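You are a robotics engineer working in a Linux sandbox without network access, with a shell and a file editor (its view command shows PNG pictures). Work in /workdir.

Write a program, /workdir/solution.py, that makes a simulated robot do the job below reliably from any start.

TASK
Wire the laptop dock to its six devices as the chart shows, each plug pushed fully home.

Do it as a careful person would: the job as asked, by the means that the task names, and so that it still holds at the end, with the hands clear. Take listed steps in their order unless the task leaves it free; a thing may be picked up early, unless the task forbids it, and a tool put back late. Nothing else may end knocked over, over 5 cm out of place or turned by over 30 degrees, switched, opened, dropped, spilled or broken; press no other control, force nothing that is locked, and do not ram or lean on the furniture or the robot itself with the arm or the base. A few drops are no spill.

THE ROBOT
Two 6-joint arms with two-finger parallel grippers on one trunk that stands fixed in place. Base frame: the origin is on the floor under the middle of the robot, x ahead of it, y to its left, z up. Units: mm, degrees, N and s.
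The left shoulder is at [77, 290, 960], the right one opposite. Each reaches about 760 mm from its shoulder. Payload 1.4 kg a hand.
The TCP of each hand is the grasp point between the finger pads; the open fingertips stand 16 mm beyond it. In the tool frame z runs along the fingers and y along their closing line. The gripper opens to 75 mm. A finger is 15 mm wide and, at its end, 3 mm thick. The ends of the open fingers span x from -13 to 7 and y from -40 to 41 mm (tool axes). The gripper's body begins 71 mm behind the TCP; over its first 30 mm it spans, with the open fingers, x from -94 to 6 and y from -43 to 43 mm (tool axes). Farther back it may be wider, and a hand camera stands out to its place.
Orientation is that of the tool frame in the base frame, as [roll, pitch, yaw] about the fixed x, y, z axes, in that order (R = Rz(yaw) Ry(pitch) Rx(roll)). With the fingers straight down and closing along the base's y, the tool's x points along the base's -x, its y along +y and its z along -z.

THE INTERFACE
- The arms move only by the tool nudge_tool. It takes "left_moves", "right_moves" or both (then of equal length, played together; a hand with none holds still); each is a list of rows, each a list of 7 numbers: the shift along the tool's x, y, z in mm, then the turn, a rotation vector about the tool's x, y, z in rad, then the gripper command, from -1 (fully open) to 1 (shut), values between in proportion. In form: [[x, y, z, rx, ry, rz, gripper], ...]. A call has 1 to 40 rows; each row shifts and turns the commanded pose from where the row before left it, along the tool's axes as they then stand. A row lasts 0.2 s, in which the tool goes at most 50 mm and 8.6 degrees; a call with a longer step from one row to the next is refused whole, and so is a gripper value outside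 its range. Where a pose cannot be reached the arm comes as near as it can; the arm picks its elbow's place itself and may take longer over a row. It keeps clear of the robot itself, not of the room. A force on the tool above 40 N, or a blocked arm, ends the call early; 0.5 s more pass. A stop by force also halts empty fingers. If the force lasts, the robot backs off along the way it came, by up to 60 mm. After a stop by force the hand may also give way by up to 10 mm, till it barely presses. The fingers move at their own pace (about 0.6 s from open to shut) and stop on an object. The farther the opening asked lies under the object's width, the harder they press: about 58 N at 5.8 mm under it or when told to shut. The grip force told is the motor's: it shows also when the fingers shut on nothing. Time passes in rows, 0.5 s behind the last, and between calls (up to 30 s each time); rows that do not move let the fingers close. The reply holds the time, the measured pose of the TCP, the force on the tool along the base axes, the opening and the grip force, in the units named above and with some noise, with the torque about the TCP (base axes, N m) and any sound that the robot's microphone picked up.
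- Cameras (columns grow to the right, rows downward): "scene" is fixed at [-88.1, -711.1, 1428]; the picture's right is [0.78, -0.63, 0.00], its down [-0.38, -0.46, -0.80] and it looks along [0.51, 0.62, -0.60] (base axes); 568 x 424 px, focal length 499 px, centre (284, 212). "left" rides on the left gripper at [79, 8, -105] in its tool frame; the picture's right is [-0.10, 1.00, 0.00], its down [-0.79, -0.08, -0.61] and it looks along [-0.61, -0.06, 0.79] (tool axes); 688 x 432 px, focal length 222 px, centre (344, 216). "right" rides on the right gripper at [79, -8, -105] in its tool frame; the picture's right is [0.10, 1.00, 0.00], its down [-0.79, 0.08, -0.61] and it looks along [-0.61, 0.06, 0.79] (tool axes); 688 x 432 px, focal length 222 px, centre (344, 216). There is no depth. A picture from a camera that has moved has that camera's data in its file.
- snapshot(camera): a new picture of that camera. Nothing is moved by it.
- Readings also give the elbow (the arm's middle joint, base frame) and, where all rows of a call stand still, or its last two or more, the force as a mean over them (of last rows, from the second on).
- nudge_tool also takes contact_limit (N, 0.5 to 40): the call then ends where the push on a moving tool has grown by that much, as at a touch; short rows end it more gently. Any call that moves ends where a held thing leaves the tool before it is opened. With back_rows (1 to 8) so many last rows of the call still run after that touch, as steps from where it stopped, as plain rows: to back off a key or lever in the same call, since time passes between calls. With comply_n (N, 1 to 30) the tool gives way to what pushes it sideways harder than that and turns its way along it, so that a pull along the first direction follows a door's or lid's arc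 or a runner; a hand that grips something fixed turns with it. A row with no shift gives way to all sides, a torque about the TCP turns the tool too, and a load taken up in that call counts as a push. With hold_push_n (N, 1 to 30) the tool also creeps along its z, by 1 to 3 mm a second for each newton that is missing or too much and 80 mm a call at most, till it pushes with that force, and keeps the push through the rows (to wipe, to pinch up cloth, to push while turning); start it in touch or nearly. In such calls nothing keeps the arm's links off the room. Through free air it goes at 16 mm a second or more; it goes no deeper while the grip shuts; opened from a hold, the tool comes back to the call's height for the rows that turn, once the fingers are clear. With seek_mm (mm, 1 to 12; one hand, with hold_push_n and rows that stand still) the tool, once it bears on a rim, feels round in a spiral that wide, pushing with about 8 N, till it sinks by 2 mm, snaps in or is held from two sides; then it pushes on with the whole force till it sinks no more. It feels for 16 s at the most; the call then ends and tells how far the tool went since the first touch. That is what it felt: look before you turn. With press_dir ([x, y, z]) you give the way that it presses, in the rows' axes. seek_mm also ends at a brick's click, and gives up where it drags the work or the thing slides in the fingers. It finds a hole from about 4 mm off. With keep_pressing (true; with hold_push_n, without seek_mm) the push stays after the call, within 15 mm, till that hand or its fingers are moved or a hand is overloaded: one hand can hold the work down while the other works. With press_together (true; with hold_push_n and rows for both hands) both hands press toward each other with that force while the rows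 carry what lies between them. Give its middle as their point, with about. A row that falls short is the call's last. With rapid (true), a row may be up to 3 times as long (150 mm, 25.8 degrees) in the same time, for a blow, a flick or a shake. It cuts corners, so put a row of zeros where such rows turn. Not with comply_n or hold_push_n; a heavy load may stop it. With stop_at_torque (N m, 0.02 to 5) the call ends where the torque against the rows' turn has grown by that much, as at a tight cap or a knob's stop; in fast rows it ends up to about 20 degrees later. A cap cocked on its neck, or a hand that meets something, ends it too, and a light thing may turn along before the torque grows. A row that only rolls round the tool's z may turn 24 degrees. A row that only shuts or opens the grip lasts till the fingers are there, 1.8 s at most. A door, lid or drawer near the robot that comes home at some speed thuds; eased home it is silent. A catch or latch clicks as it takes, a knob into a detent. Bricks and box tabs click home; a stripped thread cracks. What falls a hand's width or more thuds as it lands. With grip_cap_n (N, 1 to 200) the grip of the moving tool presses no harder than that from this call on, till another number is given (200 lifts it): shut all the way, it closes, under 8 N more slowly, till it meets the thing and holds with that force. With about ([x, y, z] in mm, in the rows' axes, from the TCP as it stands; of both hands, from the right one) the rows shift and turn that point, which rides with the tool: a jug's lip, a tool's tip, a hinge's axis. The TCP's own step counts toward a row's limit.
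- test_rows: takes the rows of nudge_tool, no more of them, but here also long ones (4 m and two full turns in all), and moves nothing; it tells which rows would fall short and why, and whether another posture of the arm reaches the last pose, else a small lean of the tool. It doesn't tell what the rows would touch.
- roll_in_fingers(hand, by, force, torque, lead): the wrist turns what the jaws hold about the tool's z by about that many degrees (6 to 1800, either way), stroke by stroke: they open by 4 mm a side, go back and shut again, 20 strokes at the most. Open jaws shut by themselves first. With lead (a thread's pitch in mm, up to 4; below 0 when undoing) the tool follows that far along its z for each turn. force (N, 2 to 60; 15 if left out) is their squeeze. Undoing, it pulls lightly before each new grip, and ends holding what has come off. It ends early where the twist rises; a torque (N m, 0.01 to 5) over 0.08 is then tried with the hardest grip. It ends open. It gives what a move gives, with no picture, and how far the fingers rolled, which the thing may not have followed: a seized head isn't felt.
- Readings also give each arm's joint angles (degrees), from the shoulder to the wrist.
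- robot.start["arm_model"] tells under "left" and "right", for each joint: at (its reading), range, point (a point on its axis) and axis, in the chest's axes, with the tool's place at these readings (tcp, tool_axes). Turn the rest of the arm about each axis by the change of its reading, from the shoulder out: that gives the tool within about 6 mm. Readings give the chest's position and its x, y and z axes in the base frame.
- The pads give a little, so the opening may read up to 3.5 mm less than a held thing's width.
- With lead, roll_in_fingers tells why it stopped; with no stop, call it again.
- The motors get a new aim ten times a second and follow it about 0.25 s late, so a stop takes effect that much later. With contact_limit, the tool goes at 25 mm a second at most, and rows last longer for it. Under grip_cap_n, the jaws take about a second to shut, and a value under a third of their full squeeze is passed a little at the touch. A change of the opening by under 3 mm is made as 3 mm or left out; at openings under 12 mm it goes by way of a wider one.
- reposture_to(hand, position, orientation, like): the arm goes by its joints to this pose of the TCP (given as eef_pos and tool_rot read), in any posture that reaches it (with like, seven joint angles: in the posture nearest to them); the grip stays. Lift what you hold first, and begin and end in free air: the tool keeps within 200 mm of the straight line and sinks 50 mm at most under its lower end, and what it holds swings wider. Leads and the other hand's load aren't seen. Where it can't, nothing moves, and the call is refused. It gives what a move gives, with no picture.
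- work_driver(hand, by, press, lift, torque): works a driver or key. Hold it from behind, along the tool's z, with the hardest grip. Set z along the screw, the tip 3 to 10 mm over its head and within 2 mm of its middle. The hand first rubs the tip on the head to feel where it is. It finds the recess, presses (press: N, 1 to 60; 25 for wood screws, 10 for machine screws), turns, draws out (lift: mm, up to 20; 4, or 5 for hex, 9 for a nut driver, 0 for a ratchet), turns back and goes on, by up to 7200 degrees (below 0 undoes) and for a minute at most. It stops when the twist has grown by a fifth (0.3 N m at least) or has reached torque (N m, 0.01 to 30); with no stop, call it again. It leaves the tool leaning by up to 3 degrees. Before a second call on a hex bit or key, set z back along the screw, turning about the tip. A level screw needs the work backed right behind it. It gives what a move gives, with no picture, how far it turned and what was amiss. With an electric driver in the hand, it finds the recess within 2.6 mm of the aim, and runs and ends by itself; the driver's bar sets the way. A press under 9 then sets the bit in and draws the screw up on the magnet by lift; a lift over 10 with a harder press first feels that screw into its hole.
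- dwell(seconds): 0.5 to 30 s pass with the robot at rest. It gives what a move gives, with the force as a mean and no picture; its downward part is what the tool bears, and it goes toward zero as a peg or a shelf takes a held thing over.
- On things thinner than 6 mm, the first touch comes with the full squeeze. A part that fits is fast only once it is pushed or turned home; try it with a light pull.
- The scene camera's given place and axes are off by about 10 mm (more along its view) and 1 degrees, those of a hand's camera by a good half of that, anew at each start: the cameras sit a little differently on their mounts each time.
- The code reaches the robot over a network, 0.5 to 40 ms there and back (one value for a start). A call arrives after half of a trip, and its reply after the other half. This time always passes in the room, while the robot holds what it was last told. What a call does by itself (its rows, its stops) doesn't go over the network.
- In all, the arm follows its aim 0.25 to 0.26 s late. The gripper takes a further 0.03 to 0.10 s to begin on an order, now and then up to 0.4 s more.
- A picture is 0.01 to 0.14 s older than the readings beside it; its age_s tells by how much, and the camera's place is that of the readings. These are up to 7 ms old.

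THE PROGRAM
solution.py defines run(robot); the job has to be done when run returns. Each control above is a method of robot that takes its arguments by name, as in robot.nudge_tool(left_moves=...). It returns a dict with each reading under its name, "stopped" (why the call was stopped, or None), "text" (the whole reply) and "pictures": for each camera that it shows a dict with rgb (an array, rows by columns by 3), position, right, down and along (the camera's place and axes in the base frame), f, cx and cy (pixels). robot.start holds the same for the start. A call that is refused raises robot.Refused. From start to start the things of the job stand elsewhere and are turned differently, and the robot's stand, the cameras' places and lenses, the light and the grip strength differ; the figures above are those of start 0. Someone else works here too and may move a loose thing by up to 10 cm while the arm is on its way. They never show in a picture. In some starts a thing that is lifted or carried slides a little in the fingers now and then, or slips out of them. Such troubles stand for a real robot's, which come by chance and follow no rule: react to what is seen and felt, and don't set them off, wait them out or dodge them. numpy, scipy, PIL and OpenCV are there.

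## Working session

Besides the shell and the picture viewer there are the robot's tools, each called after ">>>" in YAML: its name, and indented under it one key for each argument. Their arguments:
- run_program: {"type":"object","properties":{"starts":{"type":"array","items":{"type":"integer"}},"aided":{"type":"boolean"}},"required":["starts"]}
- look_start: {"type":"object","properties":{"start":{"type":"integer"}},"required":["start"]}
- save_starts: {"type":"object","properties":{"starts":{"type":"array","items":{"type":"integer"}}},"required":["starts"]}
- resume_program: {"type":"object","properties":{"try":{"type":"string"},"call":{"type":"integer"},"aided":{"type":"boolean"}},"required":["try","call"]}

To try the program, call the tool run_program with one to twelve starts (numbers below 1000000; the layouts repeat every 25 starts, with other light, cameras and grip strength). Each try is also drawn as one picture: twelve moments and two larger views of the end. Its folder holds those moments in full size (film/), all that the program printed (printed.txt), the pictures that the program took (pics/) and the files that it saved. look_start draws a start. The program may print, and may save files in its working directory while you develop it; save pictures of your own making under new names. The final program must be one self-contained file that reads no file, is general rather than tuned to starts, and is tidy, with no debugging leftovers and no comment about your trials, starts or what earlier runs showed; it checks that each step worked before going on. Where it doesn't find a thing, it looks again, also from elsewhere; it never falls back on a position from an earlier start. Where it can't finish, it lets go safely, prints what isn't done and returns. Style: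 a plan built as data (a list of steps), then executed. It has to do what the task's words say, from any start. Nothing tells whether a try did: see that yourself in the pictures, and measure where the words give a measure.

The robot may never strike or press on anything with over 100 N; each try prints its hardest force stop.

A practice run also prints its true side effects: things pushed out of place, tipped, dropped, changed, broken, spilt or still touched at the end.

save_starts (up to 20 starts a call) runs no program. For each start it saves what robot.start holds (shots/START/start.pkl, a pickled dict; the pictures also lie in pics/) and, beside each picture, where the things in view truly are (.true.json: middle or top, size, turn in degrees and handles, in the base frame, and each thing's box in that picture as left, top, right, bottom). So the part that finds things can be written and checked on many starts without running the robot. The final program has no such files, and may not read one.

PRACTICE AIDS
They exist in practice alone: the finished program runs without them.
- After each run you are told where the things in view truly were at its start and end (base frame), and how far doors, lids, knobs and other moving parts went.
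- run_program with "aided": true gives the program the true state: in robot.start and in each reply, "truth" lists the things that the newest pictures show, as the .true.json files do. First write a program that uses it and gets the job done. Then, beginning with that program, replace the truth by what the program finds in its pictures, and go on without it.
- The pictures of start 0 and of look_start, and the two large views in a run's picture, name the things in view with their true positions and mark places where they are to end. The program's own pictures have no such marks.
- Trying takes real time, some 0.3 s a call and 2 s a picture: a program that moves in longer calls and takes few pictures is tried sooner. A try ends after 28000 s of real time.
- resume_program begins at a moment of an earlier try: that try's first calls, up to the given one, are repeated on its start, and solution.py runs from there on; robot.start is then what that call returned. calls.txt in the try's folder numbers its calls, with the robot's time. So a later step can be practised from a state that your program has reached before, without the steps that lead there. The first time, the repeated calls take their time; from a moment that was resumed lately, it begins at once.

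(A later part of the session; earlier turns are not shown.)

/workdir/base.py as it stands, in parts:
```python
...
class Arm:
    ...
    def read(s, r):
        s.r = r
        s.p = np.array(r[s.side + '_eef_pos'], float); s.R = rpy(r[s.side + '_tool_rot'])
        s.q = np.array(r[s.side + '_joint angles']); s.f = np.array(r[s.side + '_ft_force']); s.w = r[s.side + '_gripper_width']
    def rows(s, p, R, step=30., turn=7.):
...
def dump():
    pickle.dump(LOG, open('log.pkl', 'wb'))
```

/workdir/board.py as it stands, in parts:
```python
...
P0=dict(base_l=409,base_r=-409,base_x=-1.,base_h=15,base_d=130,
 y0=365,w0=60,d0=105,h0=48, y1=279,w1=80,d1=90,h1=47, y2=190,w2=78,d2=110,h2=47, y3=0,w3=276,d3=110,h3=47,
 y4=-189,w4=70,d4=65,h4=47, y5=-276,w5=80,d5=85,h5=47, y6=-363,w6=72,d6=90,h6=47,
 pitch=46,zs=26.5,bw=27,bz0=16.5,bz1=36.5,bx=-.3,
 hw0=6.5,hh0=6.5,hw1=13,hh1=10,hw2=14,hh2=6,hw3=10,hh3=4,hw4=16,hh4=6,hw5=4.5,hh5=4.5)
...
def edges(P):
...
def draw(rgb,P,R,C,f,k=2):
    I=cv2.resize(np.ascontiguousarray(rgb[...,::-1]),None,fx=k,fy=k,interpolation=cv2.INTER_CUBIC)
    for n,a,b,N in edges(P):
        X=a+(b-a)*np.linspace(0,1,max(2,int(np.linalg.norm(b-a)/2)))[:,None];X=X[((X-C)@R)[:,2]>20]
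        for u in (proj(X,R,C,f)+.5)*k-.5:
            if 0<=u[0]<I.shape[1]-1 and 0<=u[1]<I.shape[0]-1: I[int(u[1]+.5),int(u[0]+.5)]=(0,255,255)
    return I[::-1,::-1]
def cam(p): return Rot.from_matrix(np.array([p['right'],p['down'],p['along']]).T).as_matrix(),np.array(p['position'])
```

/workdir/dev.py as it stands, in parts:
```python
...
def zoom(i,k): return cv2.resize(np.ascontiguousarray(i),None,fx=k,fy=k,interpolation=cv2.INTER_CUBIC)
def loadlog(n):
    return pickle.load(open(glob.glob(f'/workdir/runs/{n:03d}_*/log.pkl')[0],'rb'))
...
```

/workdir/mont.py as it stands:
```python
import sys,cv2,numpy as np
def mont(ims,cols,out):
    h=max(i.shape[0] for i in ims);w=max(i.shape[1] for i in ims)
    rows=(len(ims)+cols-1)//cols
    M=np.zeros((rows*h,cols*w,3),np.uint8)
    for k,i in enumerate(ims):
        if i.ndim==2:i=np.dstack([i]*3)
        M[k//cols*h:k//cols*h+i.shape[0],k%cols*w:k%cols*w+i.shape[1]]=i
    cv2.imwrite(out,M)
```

View /workdir/v/a.png

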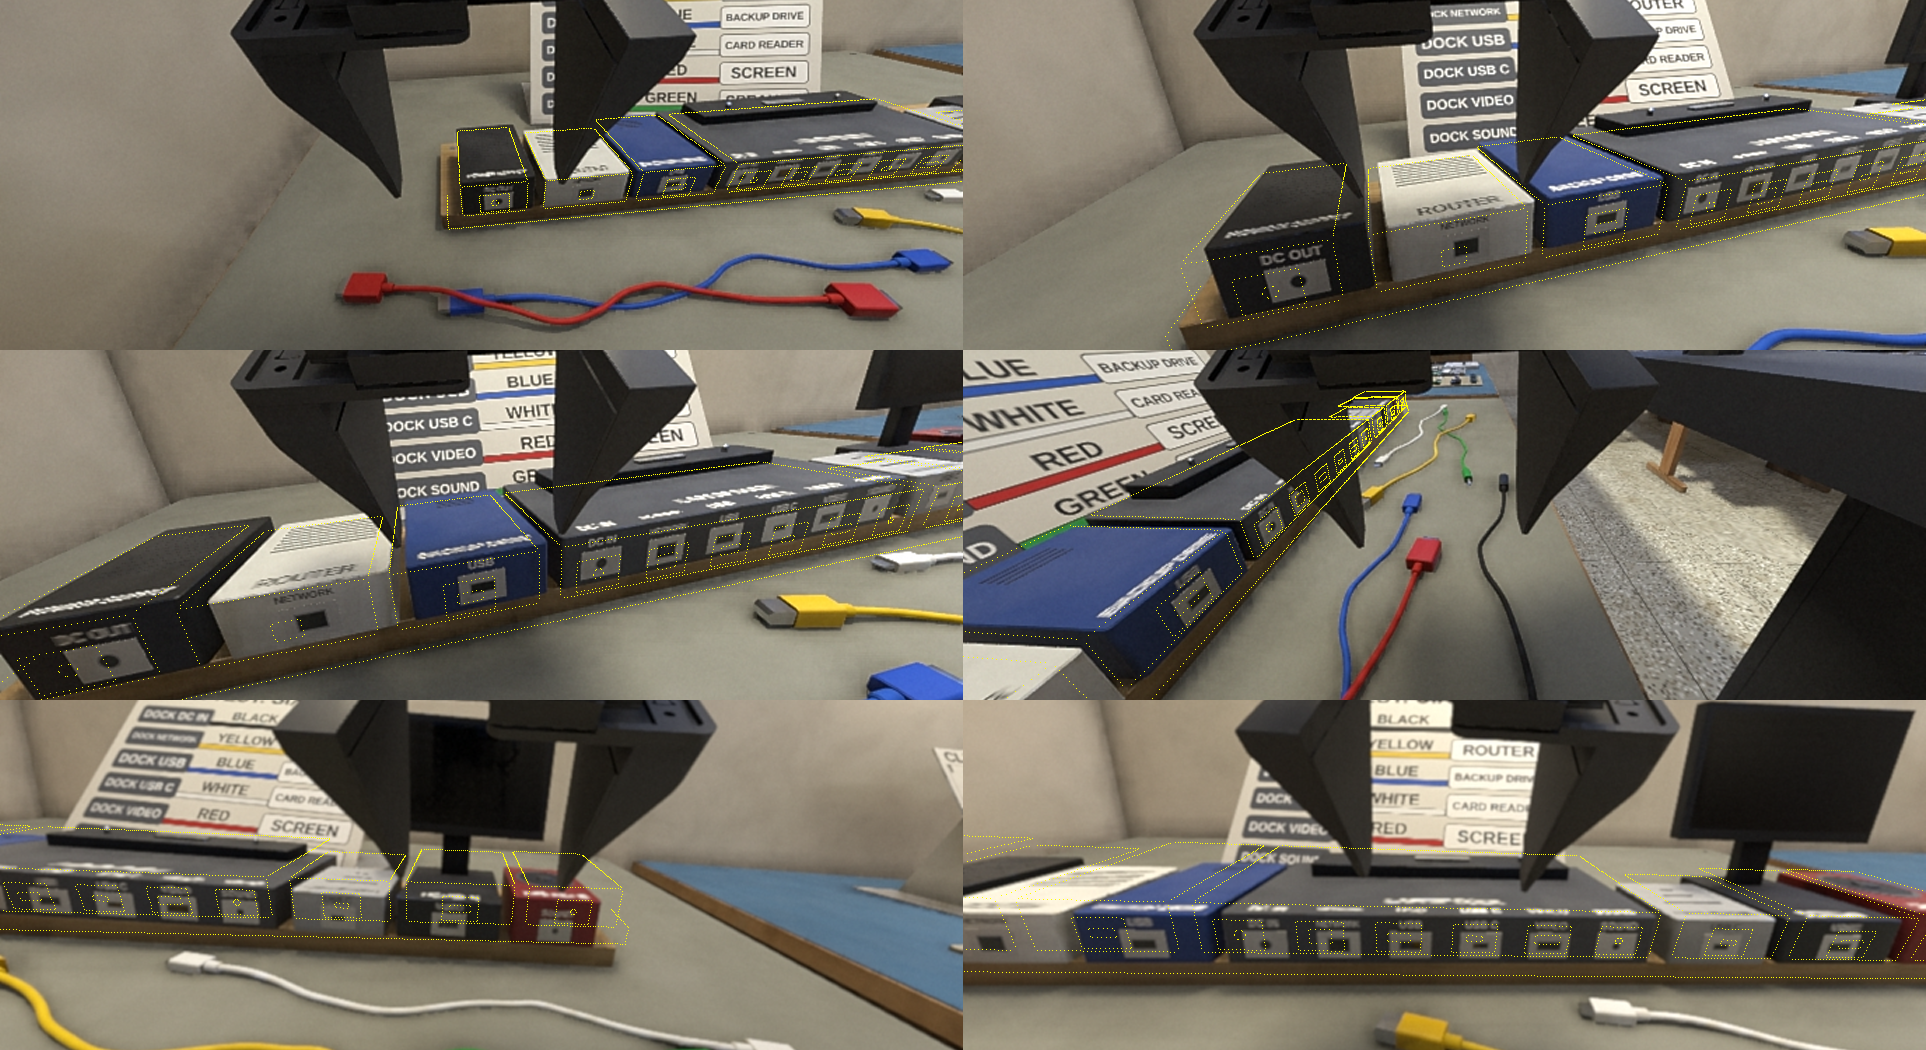

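```bash
cd /workdir; ls -la --time-style=full-iso runs/005_start0 runs/004_start0 | grep -E "solution|film.png|log"; python3 -c "
from dev import *
L=loadlog(4)
S=[e for e in L if e[0]=='side']
def crop(e,x0,x1,y0,y1,k,g=.55):
    I=e[2]['pictures'][e[1]]['rgb'][...,::-1][y0:y1,x0:x1];I=zoom((255*(I/255.)**g).astype(np.uint8),k)
    for x in range(-(-x0//20)*20,x1,20): cv2.putText(I,str(x),(int((x-x0)*k),12),0,.4,(0,255,255));cv2.line(I,(int((x-x0+.5)*k),0),(int((x-x0+.5)*k),20),(0,255,255))
    for y in range(-(-y0//20)*20,y1,20): cv2.putText(I,'-%d'%y,(0,int((y-y0+.5)*k)+4),0,.4,(0,255,255))
    return I
mont([crop(S[1],170,540,180,370,2.6),crop(S[5],170,540,180,370,2.6),crop(S[3],170,540,180,370,2.6),crop(S[0],260,383,180,243,7.8)],2,'v/a.png')
"
```

```text
-rw-r--r-- 1 agent agent  1541783 1970-01-01 00:00:00.000000000 +0000 film.png
-rw-r--r-- 1 agent agent 31286976 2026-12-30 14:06:41.316688633 +0000 log.pkl
-rw-r--r-- 1 agent agent     3646 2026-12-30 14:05:50.737931195 +0000 solution.py
-rw-r--r-- 1 agent agent 1487991 1970-01-01 00:00:00.000000000 +0000 film.png
-rw-r--r-- 1 agent agent   74536 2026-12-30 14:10:26.828696875 +0000 log.pkl
-rw-r--r-- 1 agent agent    4672 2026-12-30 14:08:23.091129874 +0000 solution.py
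```

View /workdir/v/a.png

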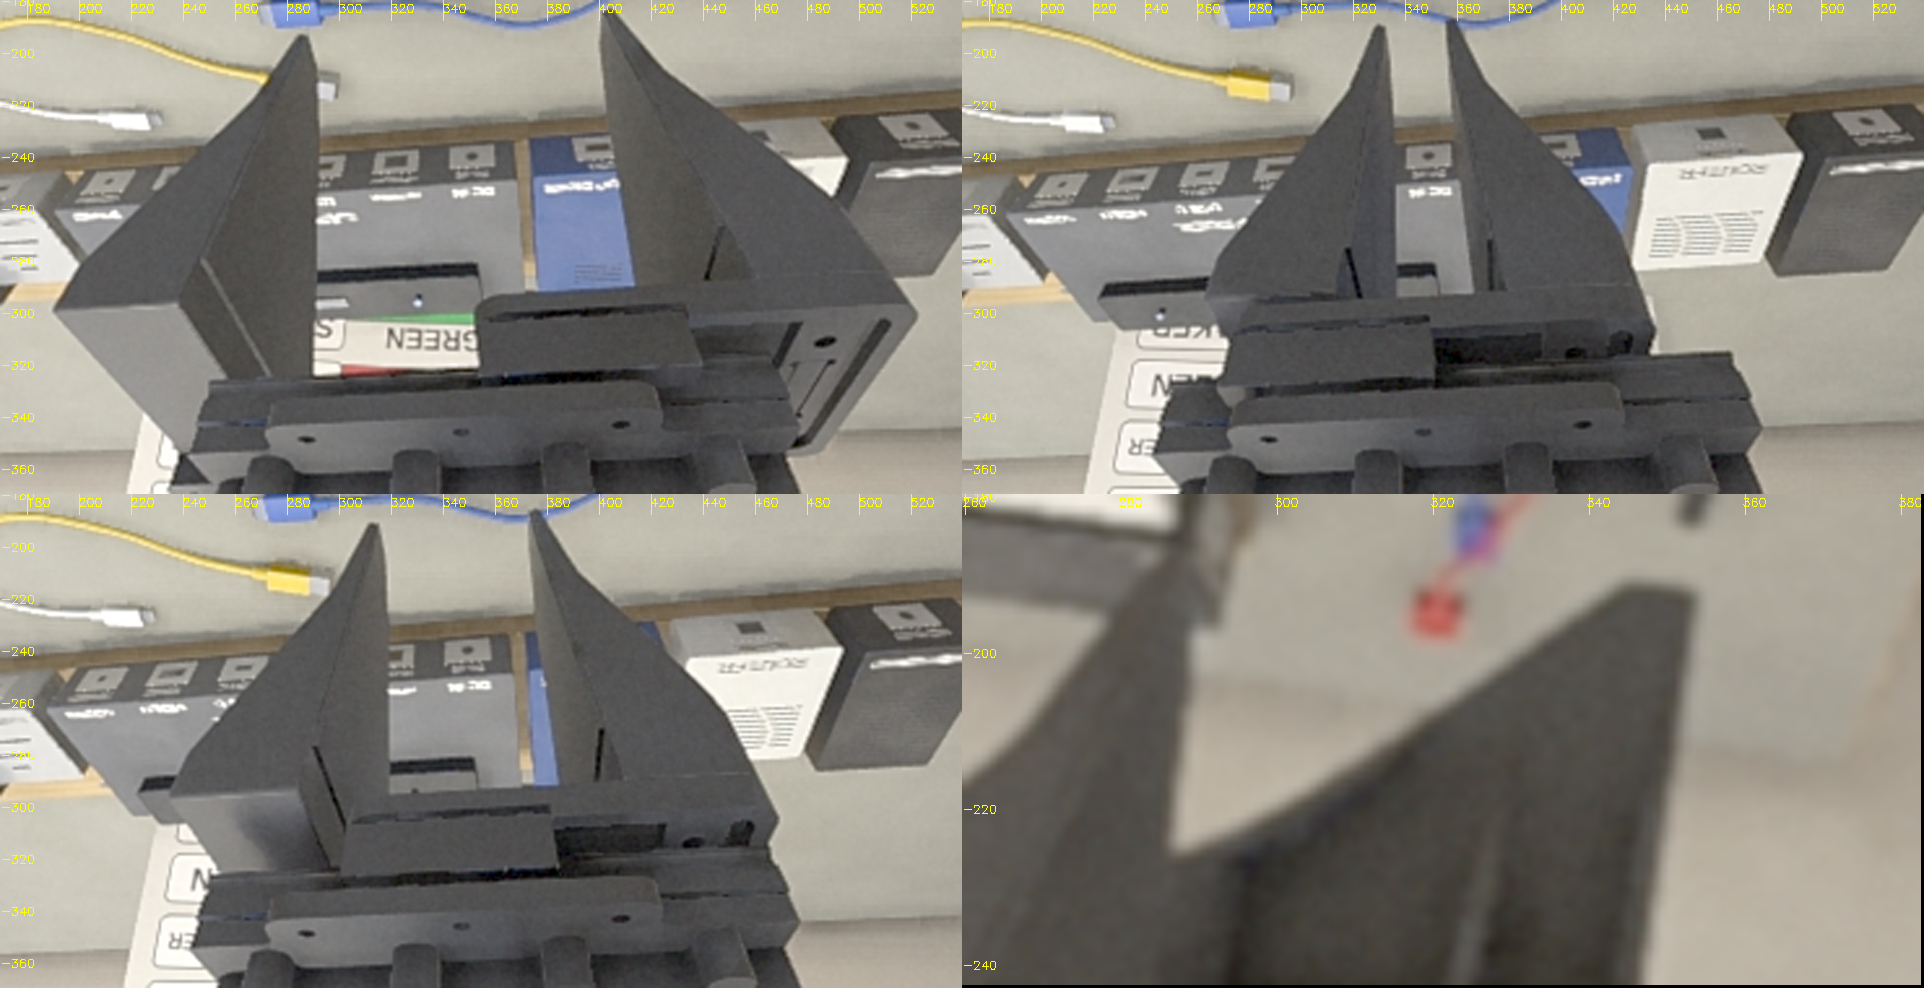

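```bash
cd /workdir; cat > vis0.py <<'E'
import numpy as np, cv2
from scipy.spatial.transform import Rotation as Rot
from board import *
def pose(R=np.eye(3),p=(0,0,0)):
    T=np.eye(4);T[:3,:3]=R;T[:3,3]=p;return T
def twist(v): return pose(Rot.from_rotvec(np.radians(v[3:6])).as_matrix(),v[:3])
def ap(T,X): return np.asarray(X)@T[:3,:3].T+T[:3,3]
inv=np.linalg.inv
def mount(side):
    s=1 if side=='left' else -1
    al=np.array([-.6082,-.0608*s,.7914]);ri=np.array([-.0995*s,.995,0]);al/=np.linalg.norm(al);ri-=al*(al@ri);ri/=np.linalg.norm(ri)
    return pose(np.array([ri,np.cross(al,ri),al]).T,[79,8*s,-105])
class Pic:
    def __init__(s,p,side,w,M=None):
        s.rgb=p['rgb'];s.img=cv2.GaussianBlur(p['rgb'].astype(np.float32),(0,0),.6);s.f=p['f'];s.read=pose(*cam(p));s.side=side;s.w=w
        s.M=mount(side) if M is None else M
        s.mask=np.zeros(s.rgb.shape[:2],np.uint8);Ti=inv(s.M)
        for g in (1,-1):
            V=np.array([[x,g*(w/2+y),z] for x,ys,z in ((8,(-2,6),20),(-8,(-2,6),20),(24,(-2,38),-55),(-70,(-2,20),-55)) for y in ys])
            cv2.fillConvexPoly(s.mask,cv2.convexHull(np.rint(s.px(ap(Ti,V))).astype(np.int32)),1)
        V=np.array([[x,y,z] for x in (26,-94) for y in (-52,52) for z in (-56,-100)])
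        cv2.fillConvexPoly(s.mask,cv2.convexHull(np.rint(s.px(ap(Ti,V))).astype(np.int32)),1)
        s.mask[:3]=s.mask[-3:]=s.mask[:,:3]=s.mask[:,-3:]=1
    def px(s,q): return q[...,:2]/np.maximum(q[...,2:],1)*s.f+[343.5,215.5]
    def free(s,u):
        x=np.clip(u[...,0]+.5,0,687).astype(int);y=np.clip(u[...,1]+.5,0,431).astype(int);return s.mask[y,x]==0
    def at(s,u,img=None):
        img=s.img if img is None else img
        v=u.reshape(-1,u.shape[-2],2).astype(np.float32);return cv2.remap(img,v[...,0],v[...,1],cv2.INTER_LINEAR,borderMode=cv2.BORDER_REPLICATE).reshape(*u.shape[:-1],-1)
COL=np.array([(45,45,45),(225,222,208),(52,74,140),(82,85,88),(175,175,172),(52,54,57),(160,45,45)],float)
def boxes(P):
    B=[((0,P['y%d'%i]-P['w%d'%i]/2,P['base_h']),(P['d%d'%i],P['y%d'%i]+P['w%d'%i]/2,P['h%d'%i])) for i in range(7)]
    B+=[((P['base_x'],P['base_r'],0),(130,P['base_l'],P['base_h'])),((55,-105,47),(100,105,60)),((50,-360,80),(70,-195,190))]
    return np.array(B,float)
def hidden(B,X,C):
    d=C-X;d=d/np.linalg.norm(d,axis=1)[:,None]+1e-9
    a=(B[None,:,0]+.7-X[:,None])/d[:,None];b=(B[None,:,1]-.7-X[:,None])/d[:,None]
    t0=np.minimum(a,b).max(2);t1=np.maximum(a,b).min(2);return ((t1>t0)&(t1>1)).any(1)
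def patches(P):
    rng=np.random.default_rng(0);X=[];Cc=[];B=boxes(P)
    S=np.array([P['y%d'%i] for i in (0,1,2,4,5,6)]+[(2.5-k)*P['pitch'] for k in range(6)])
    def add(lo,hi,n,c):
        x=rng.uniform(lo,hi,(int(n),3));X.append(x);Cc.append(np.tile(c,(int(n),1)))
    for (lo,hi),c in zip(B[:7],COL):
        w=hi[1]-lo[1];add(lo,[0,hi[1],hi[2]],w*1.2,c*.56);add([0,lo[1],hi[2]],[min(hi[0],50),hi[1],hi[2]],w*.6,c)
    add([-1,P['base_r'],0],[-1,P['base_l'],P['base_h']],400,np.array([75,55,30.]))
    add([-22,P['base_r']-20,0],[-3,P['base_l']+20,0],300,np.array([125,125,110.]))
    X=np.vstack(X);Cc=np.vstack(Cc)
    b=(X[:,0]==0)&(abs(X[:,1:2]-S).min(1)<P['bw']/2)&(abs(X[:,2]-P['zs'])<10);Cc[b]=(105,103,95)
    return X,Cc
def feat(c): 
    return np.stack([c.mean(-1),1.5*(c[...,0]-c[...,1]),1.5*(c[...,2]-c[...,1])],-1)
def coarse(pic,P,T,sig,n=250,its=9,seed=0):
    "T: camera in board frame"
    rng=np.random.default_rng(seed);X,Cc=patches(P);ok=~hidden(boxes(P),X,T[:3,3]);X,Cc=X[ok],Cc[ok];q=ap(inv(T),X);ok=q[:,2]>30;u=pic.px(q);ok&=(abs(u-[344,216])<[380,250]).all(1);q,F=q[ok],feat(np.sqrt(Cc[ok]))
    if len(q)<100: return T,0
    img=feat(np.sqrt(cv2.GaussianBlur(pic.img,(0,0),1.5))).astype(np.float32)
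    mu=np.zeros(6);L=np.diag(sig)
    for it in range(its):
        v=mu+rng.standard_normal((n,6))@L.T;v[0]=mu
        Q=(q[None]-v[:,None,:3])@Rot.from_rotvec(np.radians(v[:,3:])).as_matrix();u=pic.px(Q);w=pic.free(u)[...,None]*1.;G=pic.at(u,img)
        N=w.sum(1,keepdims=True)+1e-6;a=(G-(G*w).sum(1,keepdims=True)/N)*w;b=(F-(F*w).sum(1,keepdims=True)/N)*w
        sc=(a*b).sum((1,2))/np.sqrt((a*a).sum((1,2))*(b*b).sum((1,2))+1e-6)*(N[:,0,0]>60);s2=sc-.002*((v/sig)**2).sum(1)
        e=v[np.argsort(-s2)[:n//8]];L=np.linalg.cholesky(.7*(e-mu).T@(e-mu)/len(e)+.1*L@L.T+1e-9*np.eye(6));mu=e.mean(0)
    return T@twist(mu),sc.max()
def samples(P,ref=None,step=3.):
    E=edges(P);X=[];D=[];N=[];nm=[]
    for k,(n,a,b,nn) in enumerate(E):
        l=np.linalg.norm(ref[k][2]-ref[k][1]) if ref else np.linalg.norm(b-a)
        m=max(1,int(round(l/(step if n[:3] in('bez','hol') else 2*step))));t=(np.arange(m)+.5)/m
        X.append(a+(b-a)*t[:,None]);D+=[(b-a)/np.linalg.norm(b-a)]*m;N+=[nn]*m;nm+=[n]*m
    return np.vstack(X),np.array(D),np.array(N),np.array(nm)
def measure(pic,u,tn,reach):
    nr=np.stack([-tn[:,1],tn[:,0]],1);t=np.arange(-reach-1,reach+1.01,.5)
    pr=sum(pic.at(u[:,None]+nr[:,None]*t[None,:,None]+tn[:,None]*k) for k in (-1,0,1))/3
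    g=np.linalg.norm(pr[:,2:]-pr[:,:-2],axis=2);t=t[1:-1]
    pk=(g[:,1:-1]>=g[:,2:])&(g[:,1:-1]>g[:,:-2]);sc=np.where(pk,np.sqrt(g[:,1:-1])*np.exp(-.5*(t[1:-1]/(.7*reach))**2),0);j=sc.argmax(1)+1;i=np.arange(len(u))
    a,b,c=g[i,j-1],g[i,j],g[i,j+1];off=t[j]+.25*(a-c)/np.minimum(a-2*b+c,-1e-6)
    return nr,off,np.where(sc.max(1)>0,np.clip((b-4)/12,0,1),0)
def observe(pic,P,T,S,reach):
    X,D,N,nm=S;q=ap(inv(T),X);C=T[:3,3];v=C-X;v/=np.linalg.norm(v,axis=1)[:,None];u=pic.px(q)
    ok=(q[:,2]>30)&pic.free(u)&((v*N).sum(1)>.12)&~hidden(boxes(P),X,C);idx=np.nonzero(ok)[0];u=u[idx]
    tn=pic.px(ap(inv(T),X[idx]+D[idx]))-u;sc=np.linalg.norm(tn,axis=1);tn/=sc[:,None]
    nr,off,w=measure(pic,u,tn,reach);return idx,nr,(nr*u).sum(1)+off,w*np.clip(sc,0,1)
def refine(pic,P,T,S,reaches=(5,3,2,1.5)):
    for reach in reaches:
        idx,nr,m,w=observe(pic,P,T,S,reach);X=S[0][idx]
        for it in range(4):
            res=lambda T:(nr*pic.px(ap(inv(T),X))).sum(1)-m
            r=res(T);J=np.stack([(res(T@twist(np.eye(6)[k]*.01))-r)/.01 for k in range(6)],1)
            W=w/(1+(r/(.3*reach))**2)**2;T=T@twist(-np.linalg.solve(J.T@(J*W[:,None])+np.eye(6)*.01,J.T@(W*r)))
    return T,(w*(abs(r)<.7)).sum()/w.sum(),len(r)
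E
cat > ba.py <<'E'
from dev import *
from vis0 import *
import time
def ba(pics,Ts,P,free,rounds=((3,1.),(2,.6),(1.5,.5),(1.5,.4),(1.5,.4)),cam_free=True):
    P=dict(P);ref=edges(P);kf=np.zeros(4)
    for reach,c in rounds:
        S=samples(P,ref);dX=[]
        for k in free:
            Q=dict(P);Q[k]+=.01;dX.append((samples(Q,ref)[0]-S[0])/.01)
        dX=np.array(dX);nf=len(free);n=nf+4+6*len(pics);obs=[observe(p,P,T,S,reach) for p,T in zip(pics,Ts)];x=np.zeros(nf)
        for it in range(4):
            H=np.zeros((n,n));g=np.zeros(n);X0=S[0]+np.tensordot(x,dX,1);allr=[]
            for i,(p,(idx,nr,m,w)) in enumerate(zip(pics,obs)):
                def res(T,X,k=kf):
                    q=ap(inv(T),X);u=q[:,:2]/q[:,2:];return (nr*(u*(1+k[0]*.01+k[1]*.01*(u**2).sum(1,keepdims=True))*p.f+[343.5+k[2],215.5+k[3]])).sum(1)-m
                X=X0[idx];T=Ts[i];r=res(T,X);G=np.stack([(res(T,X+np.eye(3)[k]*.01)-r)/.01 for k in range(3)],1)
                J=np.hstack([np.einsum('knd,nd->nk',dX[:,idx],G),np.stack([(res(T,X,kf+np.eye(4)[k]*.01)-r)/.01 for k in range(4)]+[(res(T@twist(np.eye(6)[k]*.01),X)-r)/.01 for k in range(6)],1)])
                W=w/(1+(r/c)**2)**2;ii=np.r_[np.arange(nf+4),nf+4+6*i+np.arange(6)];H[np.ix_(ii,ii)]+=J.T@(J*W[:,None]);g[ii]+=J.T@(W*r);allr.append((S[3][idx],r,w))
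            H+=np.eye(n)*.05
            if not cam_free: H[nf:nf+4,nf:nf+4]+=np.eye(4)*1e9
            d=-np.linalg.solve(H,g);x+=d[:nf];kf+=d[nf:nf+4]
            for i in range(len(pics)): Ts[i]=Ts[i]@twist(d[nf+4+6*i:][:6])
        for k,v in zip(free,x):P[k]+=v
        r=np.concatenate([a[1] for a in allr]);print('round',reach,np.median(abs(r)),(abs(r)<.7).mean(),'cam',kf)
    return P,Ts,allr
if __name__=='__main__':
    L=loadlog(4);pics=[];Ts=[];S=samples(P0)
    for e in L[:26]+[L[-1]]:
        p=Pic(e[2]['pictures'][e[1]],e[1],e[3][e[1]+'_gripper_width']);T0=pose(p=[-557,83,-740])@p.read;t=time.time()
        T,sc=coarse(p,P0,T0,np.array([6,6,6,2,2,2.]));T2,q,n=refine(p,P0,T,S);d=inv(T)@T2
        print(e[1],'%.2f %.2f'%(sc,q),n,T2[:3,3]-T0[:3,3],np.degrees(Rot.from_matrix(T2[:3,:3]@T0[:3,:3].T).as_rotvec()),d[:3,3],'%.2f'%(time.time()-t));pics.append(p);Ts.append(T2)
    pics,Ts=pics[2:],Ts[2:]
    free=[k for k in P0 if k not in('base_d','y3','pitch','bx')]
    P,Ts,allr=ba(pics,Ts,P0,free,rounds=((4,1.5),(3,1.),(3,1.),(2,.6),(1.5,.5),(1.5,.4)))
    print({k:round(float(v),2) for k,v in P.items()});pickle.dump((P,Ts),open('ba.pkl','wb'))
    mont([draw(pics[i].rgb,P,Ts[i][:3,:3],Ts[i][:3,3],pics[i].f,2.7)[380:800] for i in (3,5,13,19)],1,'v/a.png')
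E
python3 ba.py
```

```text
left 0.81 0.82 405 [-26.12   1.92  -1.99] [ 0.15 -2.19 -0.56] [ -9.98 -20.57  -6.71] 0.56
right 0.70 0.84 322 [-34.    -0.46 -17.06] [ 1.41 -7.25  1.17] [  4.6  -40.12   4.  ] 0.49
left 0.80 0.86 711 [-18.87   9.1   -2.42] [-0.07 -2.64 -1.05] [ -2.54 -11.89  -9.72] 0.38
left 0.87 0.71 491 [-4.55  9.   -0.39] [-0.56 -0.34 -1.82] [-0.2  -1.88  0.9 ] 0.27
left 0.68 0.78 969 [-7.2   9.81  0.83] [-0.01 -1.39 -1.2 ] [-1.86 -4.91 -3.33] 0.48
left 0.77 0.67 719 [-7.92 10.34  0.31] [ 0.23 -0.67 -1.19] [-2.52 -1.34 -1.59] 0.39
left 0.86 0.71 410 [-7.64  3.37  4.2 ] [ 0.7  -0.02 -0.14] [-1.29 -0.3  -1.33] 0.23
left 0.80 0.68 883 [-9.62  8.94  0.64] [ 0.88 -0.58 -0.8 ] [-0.83 -3.64 -1.86] 0.45
left 0.86 0.85 362 [0.64 9.37 6.62] [ 0.28  0.9  -1.23] [ 5.13  1.05 -3.21] 0.50
left 0.80 0.64 931 [-7.68  7.02 -0.37] [ 1.02 -0.32 -1.03] [-1.89 -2.62 -1.06] 0.50
left 0.78 0.88 992 [-8.86  3.58  5.78] [ 0.5  -0.4  -0.94] [-3.96 -0.65 -1.16] 0.52
left 0.88 0.77 220 [ 2.6  12.71  4.98] [-0.11  0.4  -1.65] [ 1.32 -0.45 -8.61] 0.45
left 0.91 0.64 180 [ 3.78 -5.49  6.45] [-0.13  1.92  1.32] [-5.35  3.81 -6.89] 0.14
left 0.84 0.68 895 [-16.39   8.54   0.81] [ 0.39 -0.84 -0.77] [-1.55 -8.36 -5.18] 0.51
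right 0.84 0.65 843 [-17.17 -11.49   7.14] [-1.68 -3.69  0.76] [ 5.12 -6.23 -5.26] 0.49
right 0.78 0.75 623 [-15.88  -8.48  10.49] [-1.69 -2.43  0.86] [-2.58 -1.66 -1.03] 0.35
right 0.83 0.70 662 [-14.2  -15.12  10.45] [-1.94 -2.68  0.83] [ 5.1   0.18 -4.35] 0.50
right 0.74 0.60 622 [ 1.08 -5.43  2.8 ] [-1.64 -2.26 -1.39] [-5.04 -2.78  1.86] 0.39
right 0.82 0.77 467 [-11.89  -0.39  10.1 ] [-0.52 -1.89  0.82] [-4.41 -0.71 -0.52] 0.29
right 0.81 0.73 878 [-16.38  -0.98   6.39] [ 0.33 -2.92  0.55] [-1.26 -6.4  -0.49] 0.42
right 0.81 0.68 502 [-8.88 -6.83  8.78] [ 0.42 -2.37  0.57] [-5.53 -5.65 -6.25] 0.46
right 0.83 0.73 929 [-16.83   2.23   6.09] [ 1.08 -2.38  0.73] [-1.7  -4.95 -1.12] 0.44
right 0.84 0.77 1012 [-18.97   1.38   1.02] [ 1.46 -4.43  0.87] [ -1.33 -12.91  -1.12] 0.49
right 0.74 0.79 261 [-16.55  -7.75  -4.33] [ 1.22 -7.81  0.97] [ 18.88 -14.89  -6.36] 0.33
right 0.83 0.61 255 [  7.78  24.29 -13.63] [-4.97 -4.84 -4.44] [ 17.2  -24.41  -9.87] 0.16
right 0.83 0.70 1119 [-12.55  -3.52  14.81] [ 0.47 -2.1   0.62] [0.52 2.73 2.08] 0.48
left 0.79 0.84 627 [-9.88  3.47  3.65] [ 0.15 -0.79 -0.66] [-4.42 -3.56 -0.16] 0.47
round 4 0.2625087290673278 0.7489436194615477 cam [0.18 0.04 0.1  0.84]
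round 3 0.2065389387607297 0.8192332915995946 cam [-0.06  0.04  0.27  0.88]
round 3 0.20700981334748292 0.8240023823704586 cam [-0.11  0.04  0.32  0.93]
round 2 0.2023553556428226 0.8265992264207082 cam [-0.12  0.03  0.15  0.76]
round 1.5 0.1911450842319482 0.840929401251117 cam [-0.17  0.02  0.11  0.57]
round 1.5 0.18715408805229572 0.8475627945826621 cam [-0.21  0.01 -0.01  0.61]
{'base_l': 409.2, 'base_r': -407.89, 'base_x': 0.08, 'base_h': 16.87, 'base_d': 130.0, 'y0': 362.39, 'w0': 68.61, 'd0': 106.59, 'h0': 55.21, 'y1': 277.98, 'w1': 82.0, 'd1': 84.77, 'h1': 50.12, 'y2': 188.67, 'w2': 79.22, 'd2': 112.66, 'h2': 50.44, 'y3': 0.0, 'w3': 281.9, 'd3': 116.88, 'h3': 51.21, 'y4': -189.51, 'w4': 71.62, 'd4': 71.74, 'h4': 49.97, 'y5': -276.42, 'w5': 84.65, 'd5': 95.49, 'h5': 50.08, 'y6': -361.63, 'w6': 67.77, 'd6': 92.34, 'h6': 48.06, 'pitch': 46.0, 'zs': 30.13, 'bw': 27.25, 'bz0': 20.8, 'bz1': 39.91, 'bx': -0.3, 'hw0': 6.52, 'hh0': 6.5, 'hw1': 13.42, 'hh1': 9.45, 'hw2': 13.86, 'hh2': 6.03, 'hw3': 10.24, 'hh3': 3.89, 'hw4': 15.68, 'hh4': 5.92, 'hw5': 4.27, 'hh5': 4.5, 's0': 0.61, 's1': 0.1, 's2': 0.25, 's3': -0.36, 's4': 0.19, 's5': 0.45, 's6': -0.73}
```

View /workdir/v/a.png

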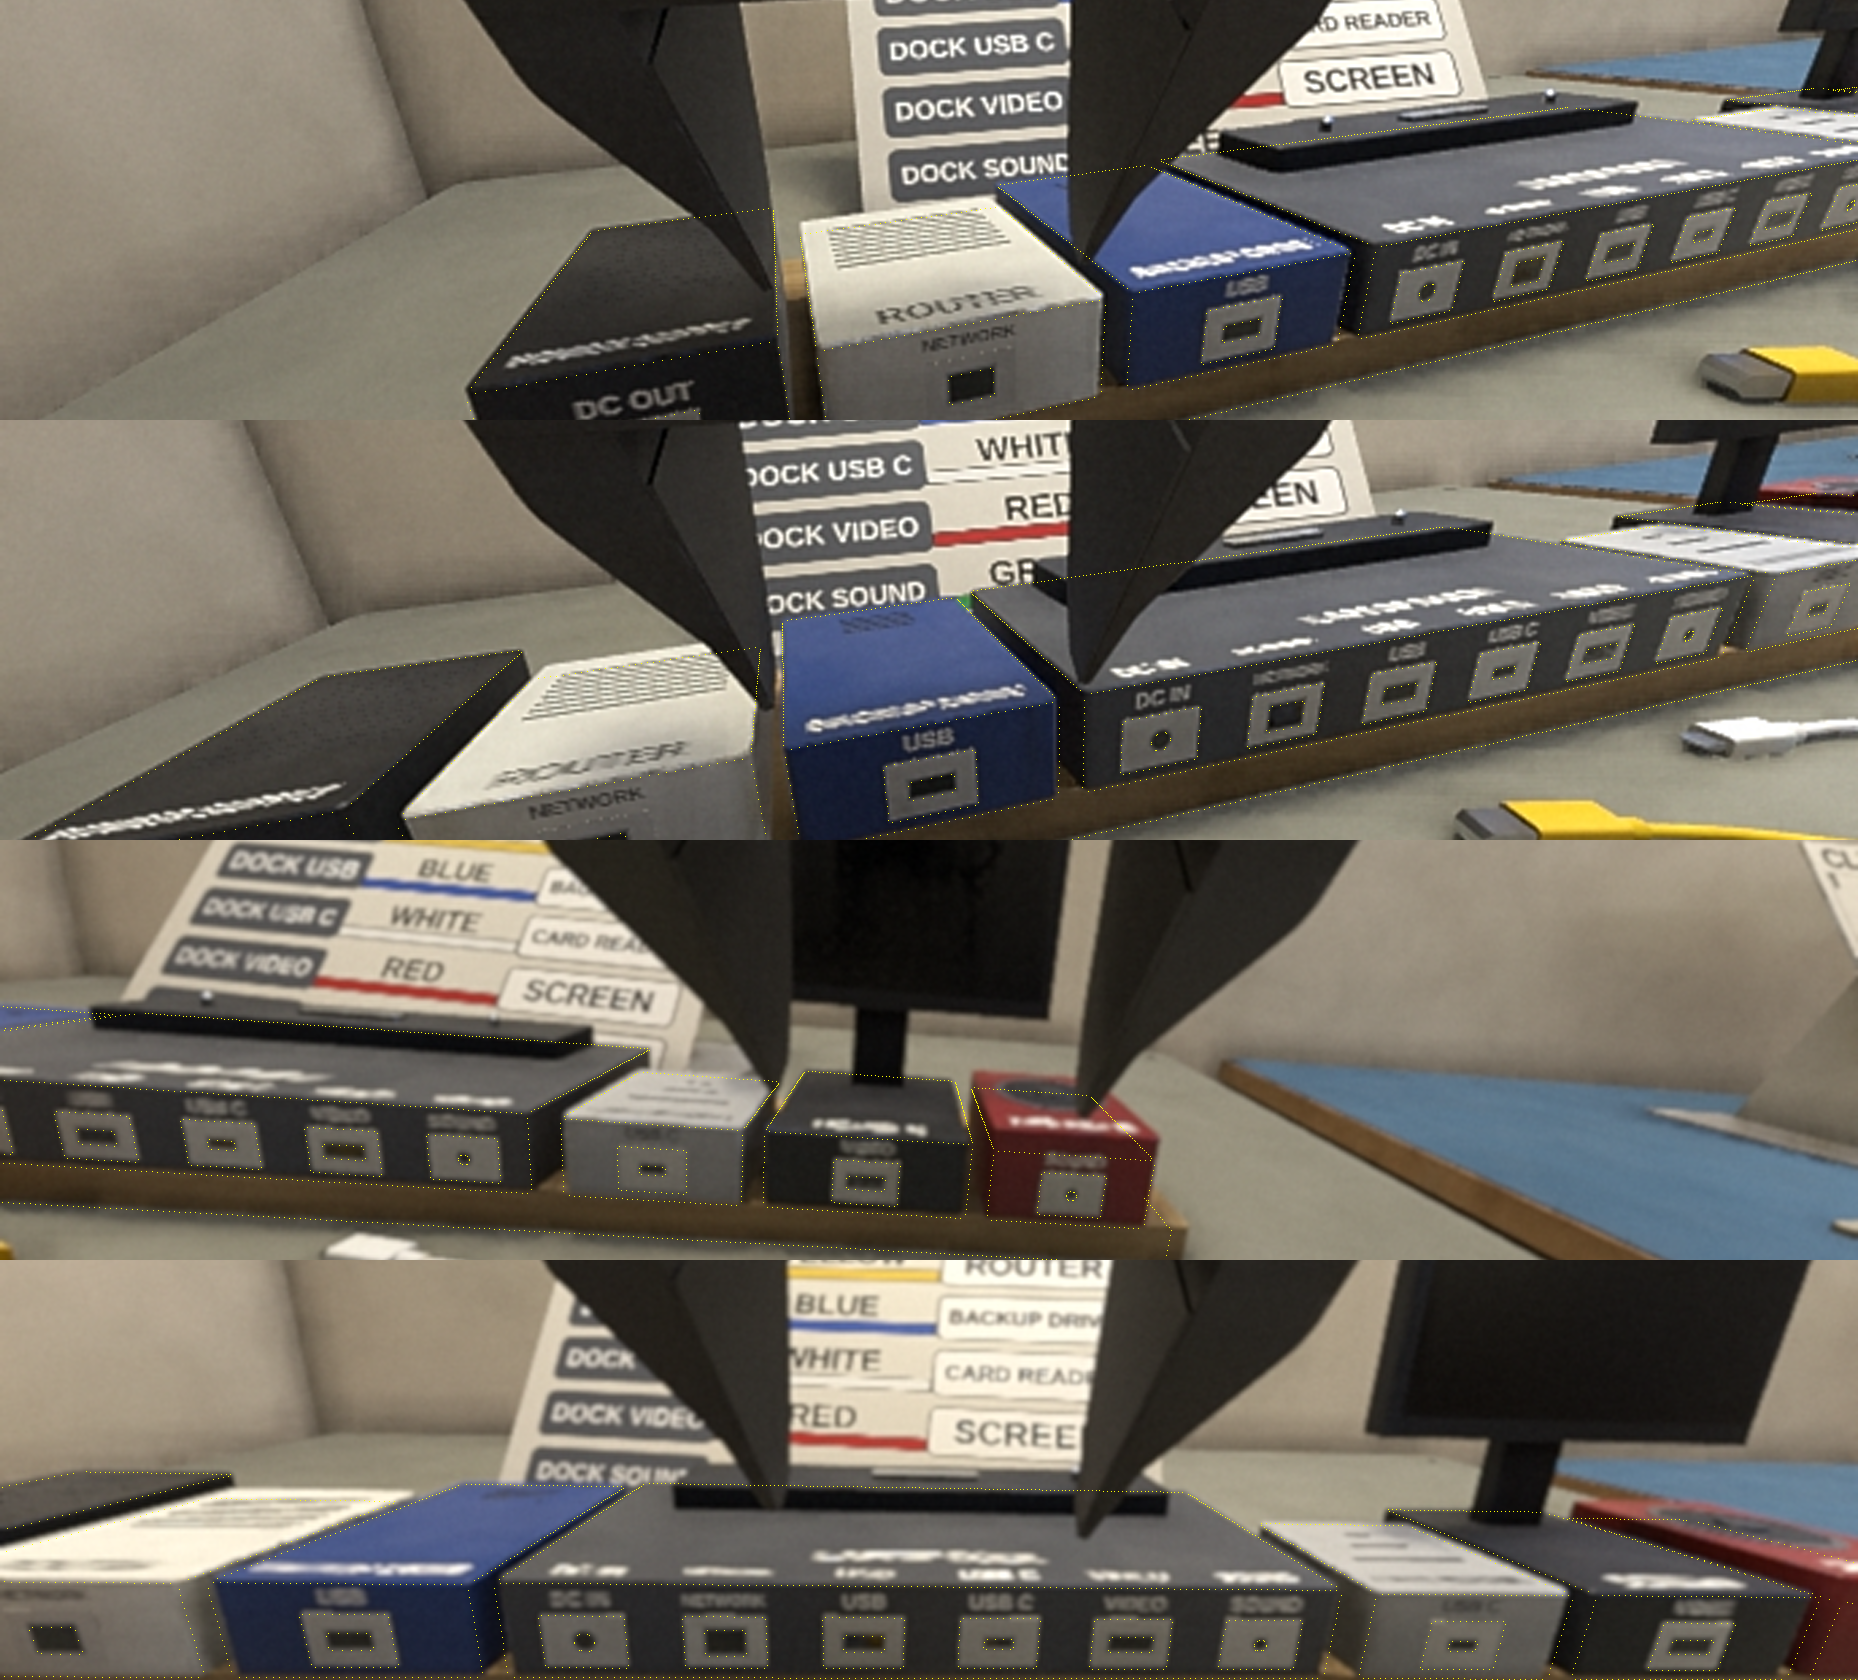

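```bash
cd /workdir; cat > ba2.py <<'E'
from ba import *
P,Ts=pickle.load(open('ba.pkl','rb'));L=loadlog(4)
E=L[2:26]+[L[-1]];pics=[Pic(e[2]['pictures'][e[1]],e[1],e[3][e[1]+'_gripper_width']) for e in E]
P.update(h6=57,base_r=-413,w6=74,d6=85,y6=-363,s6=0)
keep=[i for i in range(len(pics)) if i not in (9,10,21,22)];pics=[pics[i] for i in keep];Ts=[Ts[i] for i in keep];E=[E[i] for i in keep]
P,Ts,allr=ba(pics,Ts,P,[k for k in P0 if k not in('base_d','y3','pitch','bx')],rounds=((3,1.),(3,1.),(2,.6),(1.5,.5),(1.5,.4)),cam_free=False)
print({k:round(float(v),2) for k,v in P.items()});pickle.dump((P,Ts,keep),open('ba2.pkl','wb'))
import collections
d=collections.defaultdict(list)
for nm,r,w in allr:
    for a,b,c in zip(nm,r,w): d[''.join(ch for ch in a if not ch.isdigit())].append((abs(b),c))
print({k:(round(np.median([x[0] for x in v]),2),round(np.mean([x[1] for x in v]),2)) for k,v in d.items()})
tr={}
for e in E:
    for t in e[2]['truth']:
        if 'plug' in t['name']: tr[tuple(t['centre'])]=t
print([t for t in tr.values() if 'green' in t['name']][0])
ims=[]
for c,t in sorted(tr.items(),key=lambda a:a[1]['name']):
    c=np.array(c)-[565,-85,740];best=[]
    for p,T in zip(pics,Ts):
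        q=ap(inv(T),c);u=p.px(q)
        if q[2]>0 and all(p.free(u+np.array(o)) for o in ((0,0),(25,0),(-25,0),(0,-15))): v=T[:3,3]-c;best.append((np.linalg.norm(v)**1.5/max(v[2],1)*(1.3 if p.side=='right' else 1),p,T))
    if not best: continue
    _,p,T=min(best,key=lambda a:a[0]);k=7;yy,xx=np.mgrid[0:280,0:450];a=np.radians(t['yaw']+90);ex=np.array([np.cos(a),np.sin(a),0]);ey=np.cross([0,0,1],ex)
    X=c+((xx-225)/k)[...,None]*ex+((140-yy)/k)[...,None]*ey;I=p.at(p.px(ap(inv(T),X)),p.rgb.astype(np.float32))[...,::-1].astype(np.uint8).copy()
    for s in range(-30,31,5): cv2.circle(I,(225+s*k,140),2 if s%10==0 else 1,(255,0,255),-1)
    for s in range(-15,16,5): cv2.circle(I,(225,140+s*k),1,(255,0,255),-1)
    cv2.putText(I,str(t['centre'])+str(np.round([(T[:3,3]-c)@ex,(T[:3,3]-c)@ey,T[2,3]])),(0,14),0,.45,(0,255,255));ims.append(I)
mont(ims,4,'v/a.png')
E
python3 ba2.py
```

```text
round 3 0.19841952389568007 0.8411640079760718 cam [-0.  0.  0.  0.]
round 3 0.2019383017929357 0.8347405016141048 cam [-0.  0.  0.  0.]
round 2 0.19554689410122705 0.846058348851645 cam [-0.  0.  0.  0.]
round 1.5 0.19003281143707795 0.853666107903396 cam [-0.  0.  0.  0.]
round 1.5 0.18703772275173947 0.8521944254764418 cam [-0.  0.  0.  0.]
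{'base_l': 408.85, 'base_r': -412.63, 'base_x': 0.16, 'base_h': 16.87, 'base_d': 130.0, 'y0': 362.56, 'w0': 69.53, 'd0': 106.45, 'h0': 55.46, 'y1': 277.87, 'w1': 82.01, 'd1': 84.8, 'h1': 50.2, 'y2': 188.67, 'w2': 79.15, 'd2': 112.85, 'h2': 50.51, 'y3': 0.0, 'w3': 281.9, 'd3': 117.16, 'h3': 51.28, 'y4': -189.49, 'w4': 71.73, 'd4': 72.0, 'h4': 50.0, 'y5': -276.12, 'w5': 84.8, 'd5': 95.44, 'h5': 50.24, 'y6': -361.14, 'w6': 71.1, 'd6': 76.58, 'h6': 57.3, 'pitch': 46.0, 'zs': 30.17, 'bw': 27.27, 'bz0': 20.86, 'bz1': 39.92, 'bx': -0.3, 'hw0': 6.56, 'hh0': 6.5, 'hw1': 13.37, 'hh1': 9.46, 'hw2': 13.75, 'hh2': 6.0, 'hw3': 10.2, 'hh3': 3.91, 'hw4': 15.47, 'hh4': 5.91, 'hw5': 4.28, 'hh5': 4.5, 's0': 0.47, 's1': 0.25, 's2': 0.24, 's3': -0.35, 's4': 0.15, 's5': 0.24, 's6': -1.06}
{'base_bot': (np.float64(0.17), np.float64(0.59)), 'base_l': (np.float64(0.64), np.float64(0.07)), 'base_lt': (np.float64(0.63), np.float64(0.42)), 'bot': (np.float64(0.19), np.float64(0.65)), 'top': (np.float64(0.34), np.float64(0.67)), 'lv': (np.float64(0.69), np.float64(0.45)), 'rv': (np.float64(0.68), np.float64(0.51)), 'lt': (np.float64(0.25), np.float64(0.62)), 'rt': (np.float64(0.26), np.float64(0.62)), 'back': (np.float64(0.32), np.float64(0.49)), 'bez_l': (np.float64(0.1), np.float64(0.72)), 'bez_r': (np.float64(0.12), np.float64(0.72)), 'bez_b': (np.float64(0.08), np.float64(0.72)), 'bez_t': (np.float64(0.14), np.float64(0.74)), 'hole': (np.float64(0.16), np.float64(0.72)), 'hole_l': (np.float64(0.17), np.float64(0.74)), 'hole_r': (np.float64(0.3), np.float64(0.75)), 'hole_b': (np.float64(0.16), np.float64(0.72)), 'hole_t': (np.float64(0.12), np.float64(0.74)), 'base_r': (np.float64(0.88), np.float64(0.46)), 'base_rt': (np.float64(1.13), np.float64(0.35))}Traceback (most recent call last):
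  File "/workdir/ba2.py", line 17, in <module>
    print([t for t in tr.values() if 'green' in t['name']][0])
          ~~~~~~~~~~~~~~~~~~~~~~~~~~~~~~~~~~~~~~~~~~~~~~~~^^^
IndexError: list index out of range
```

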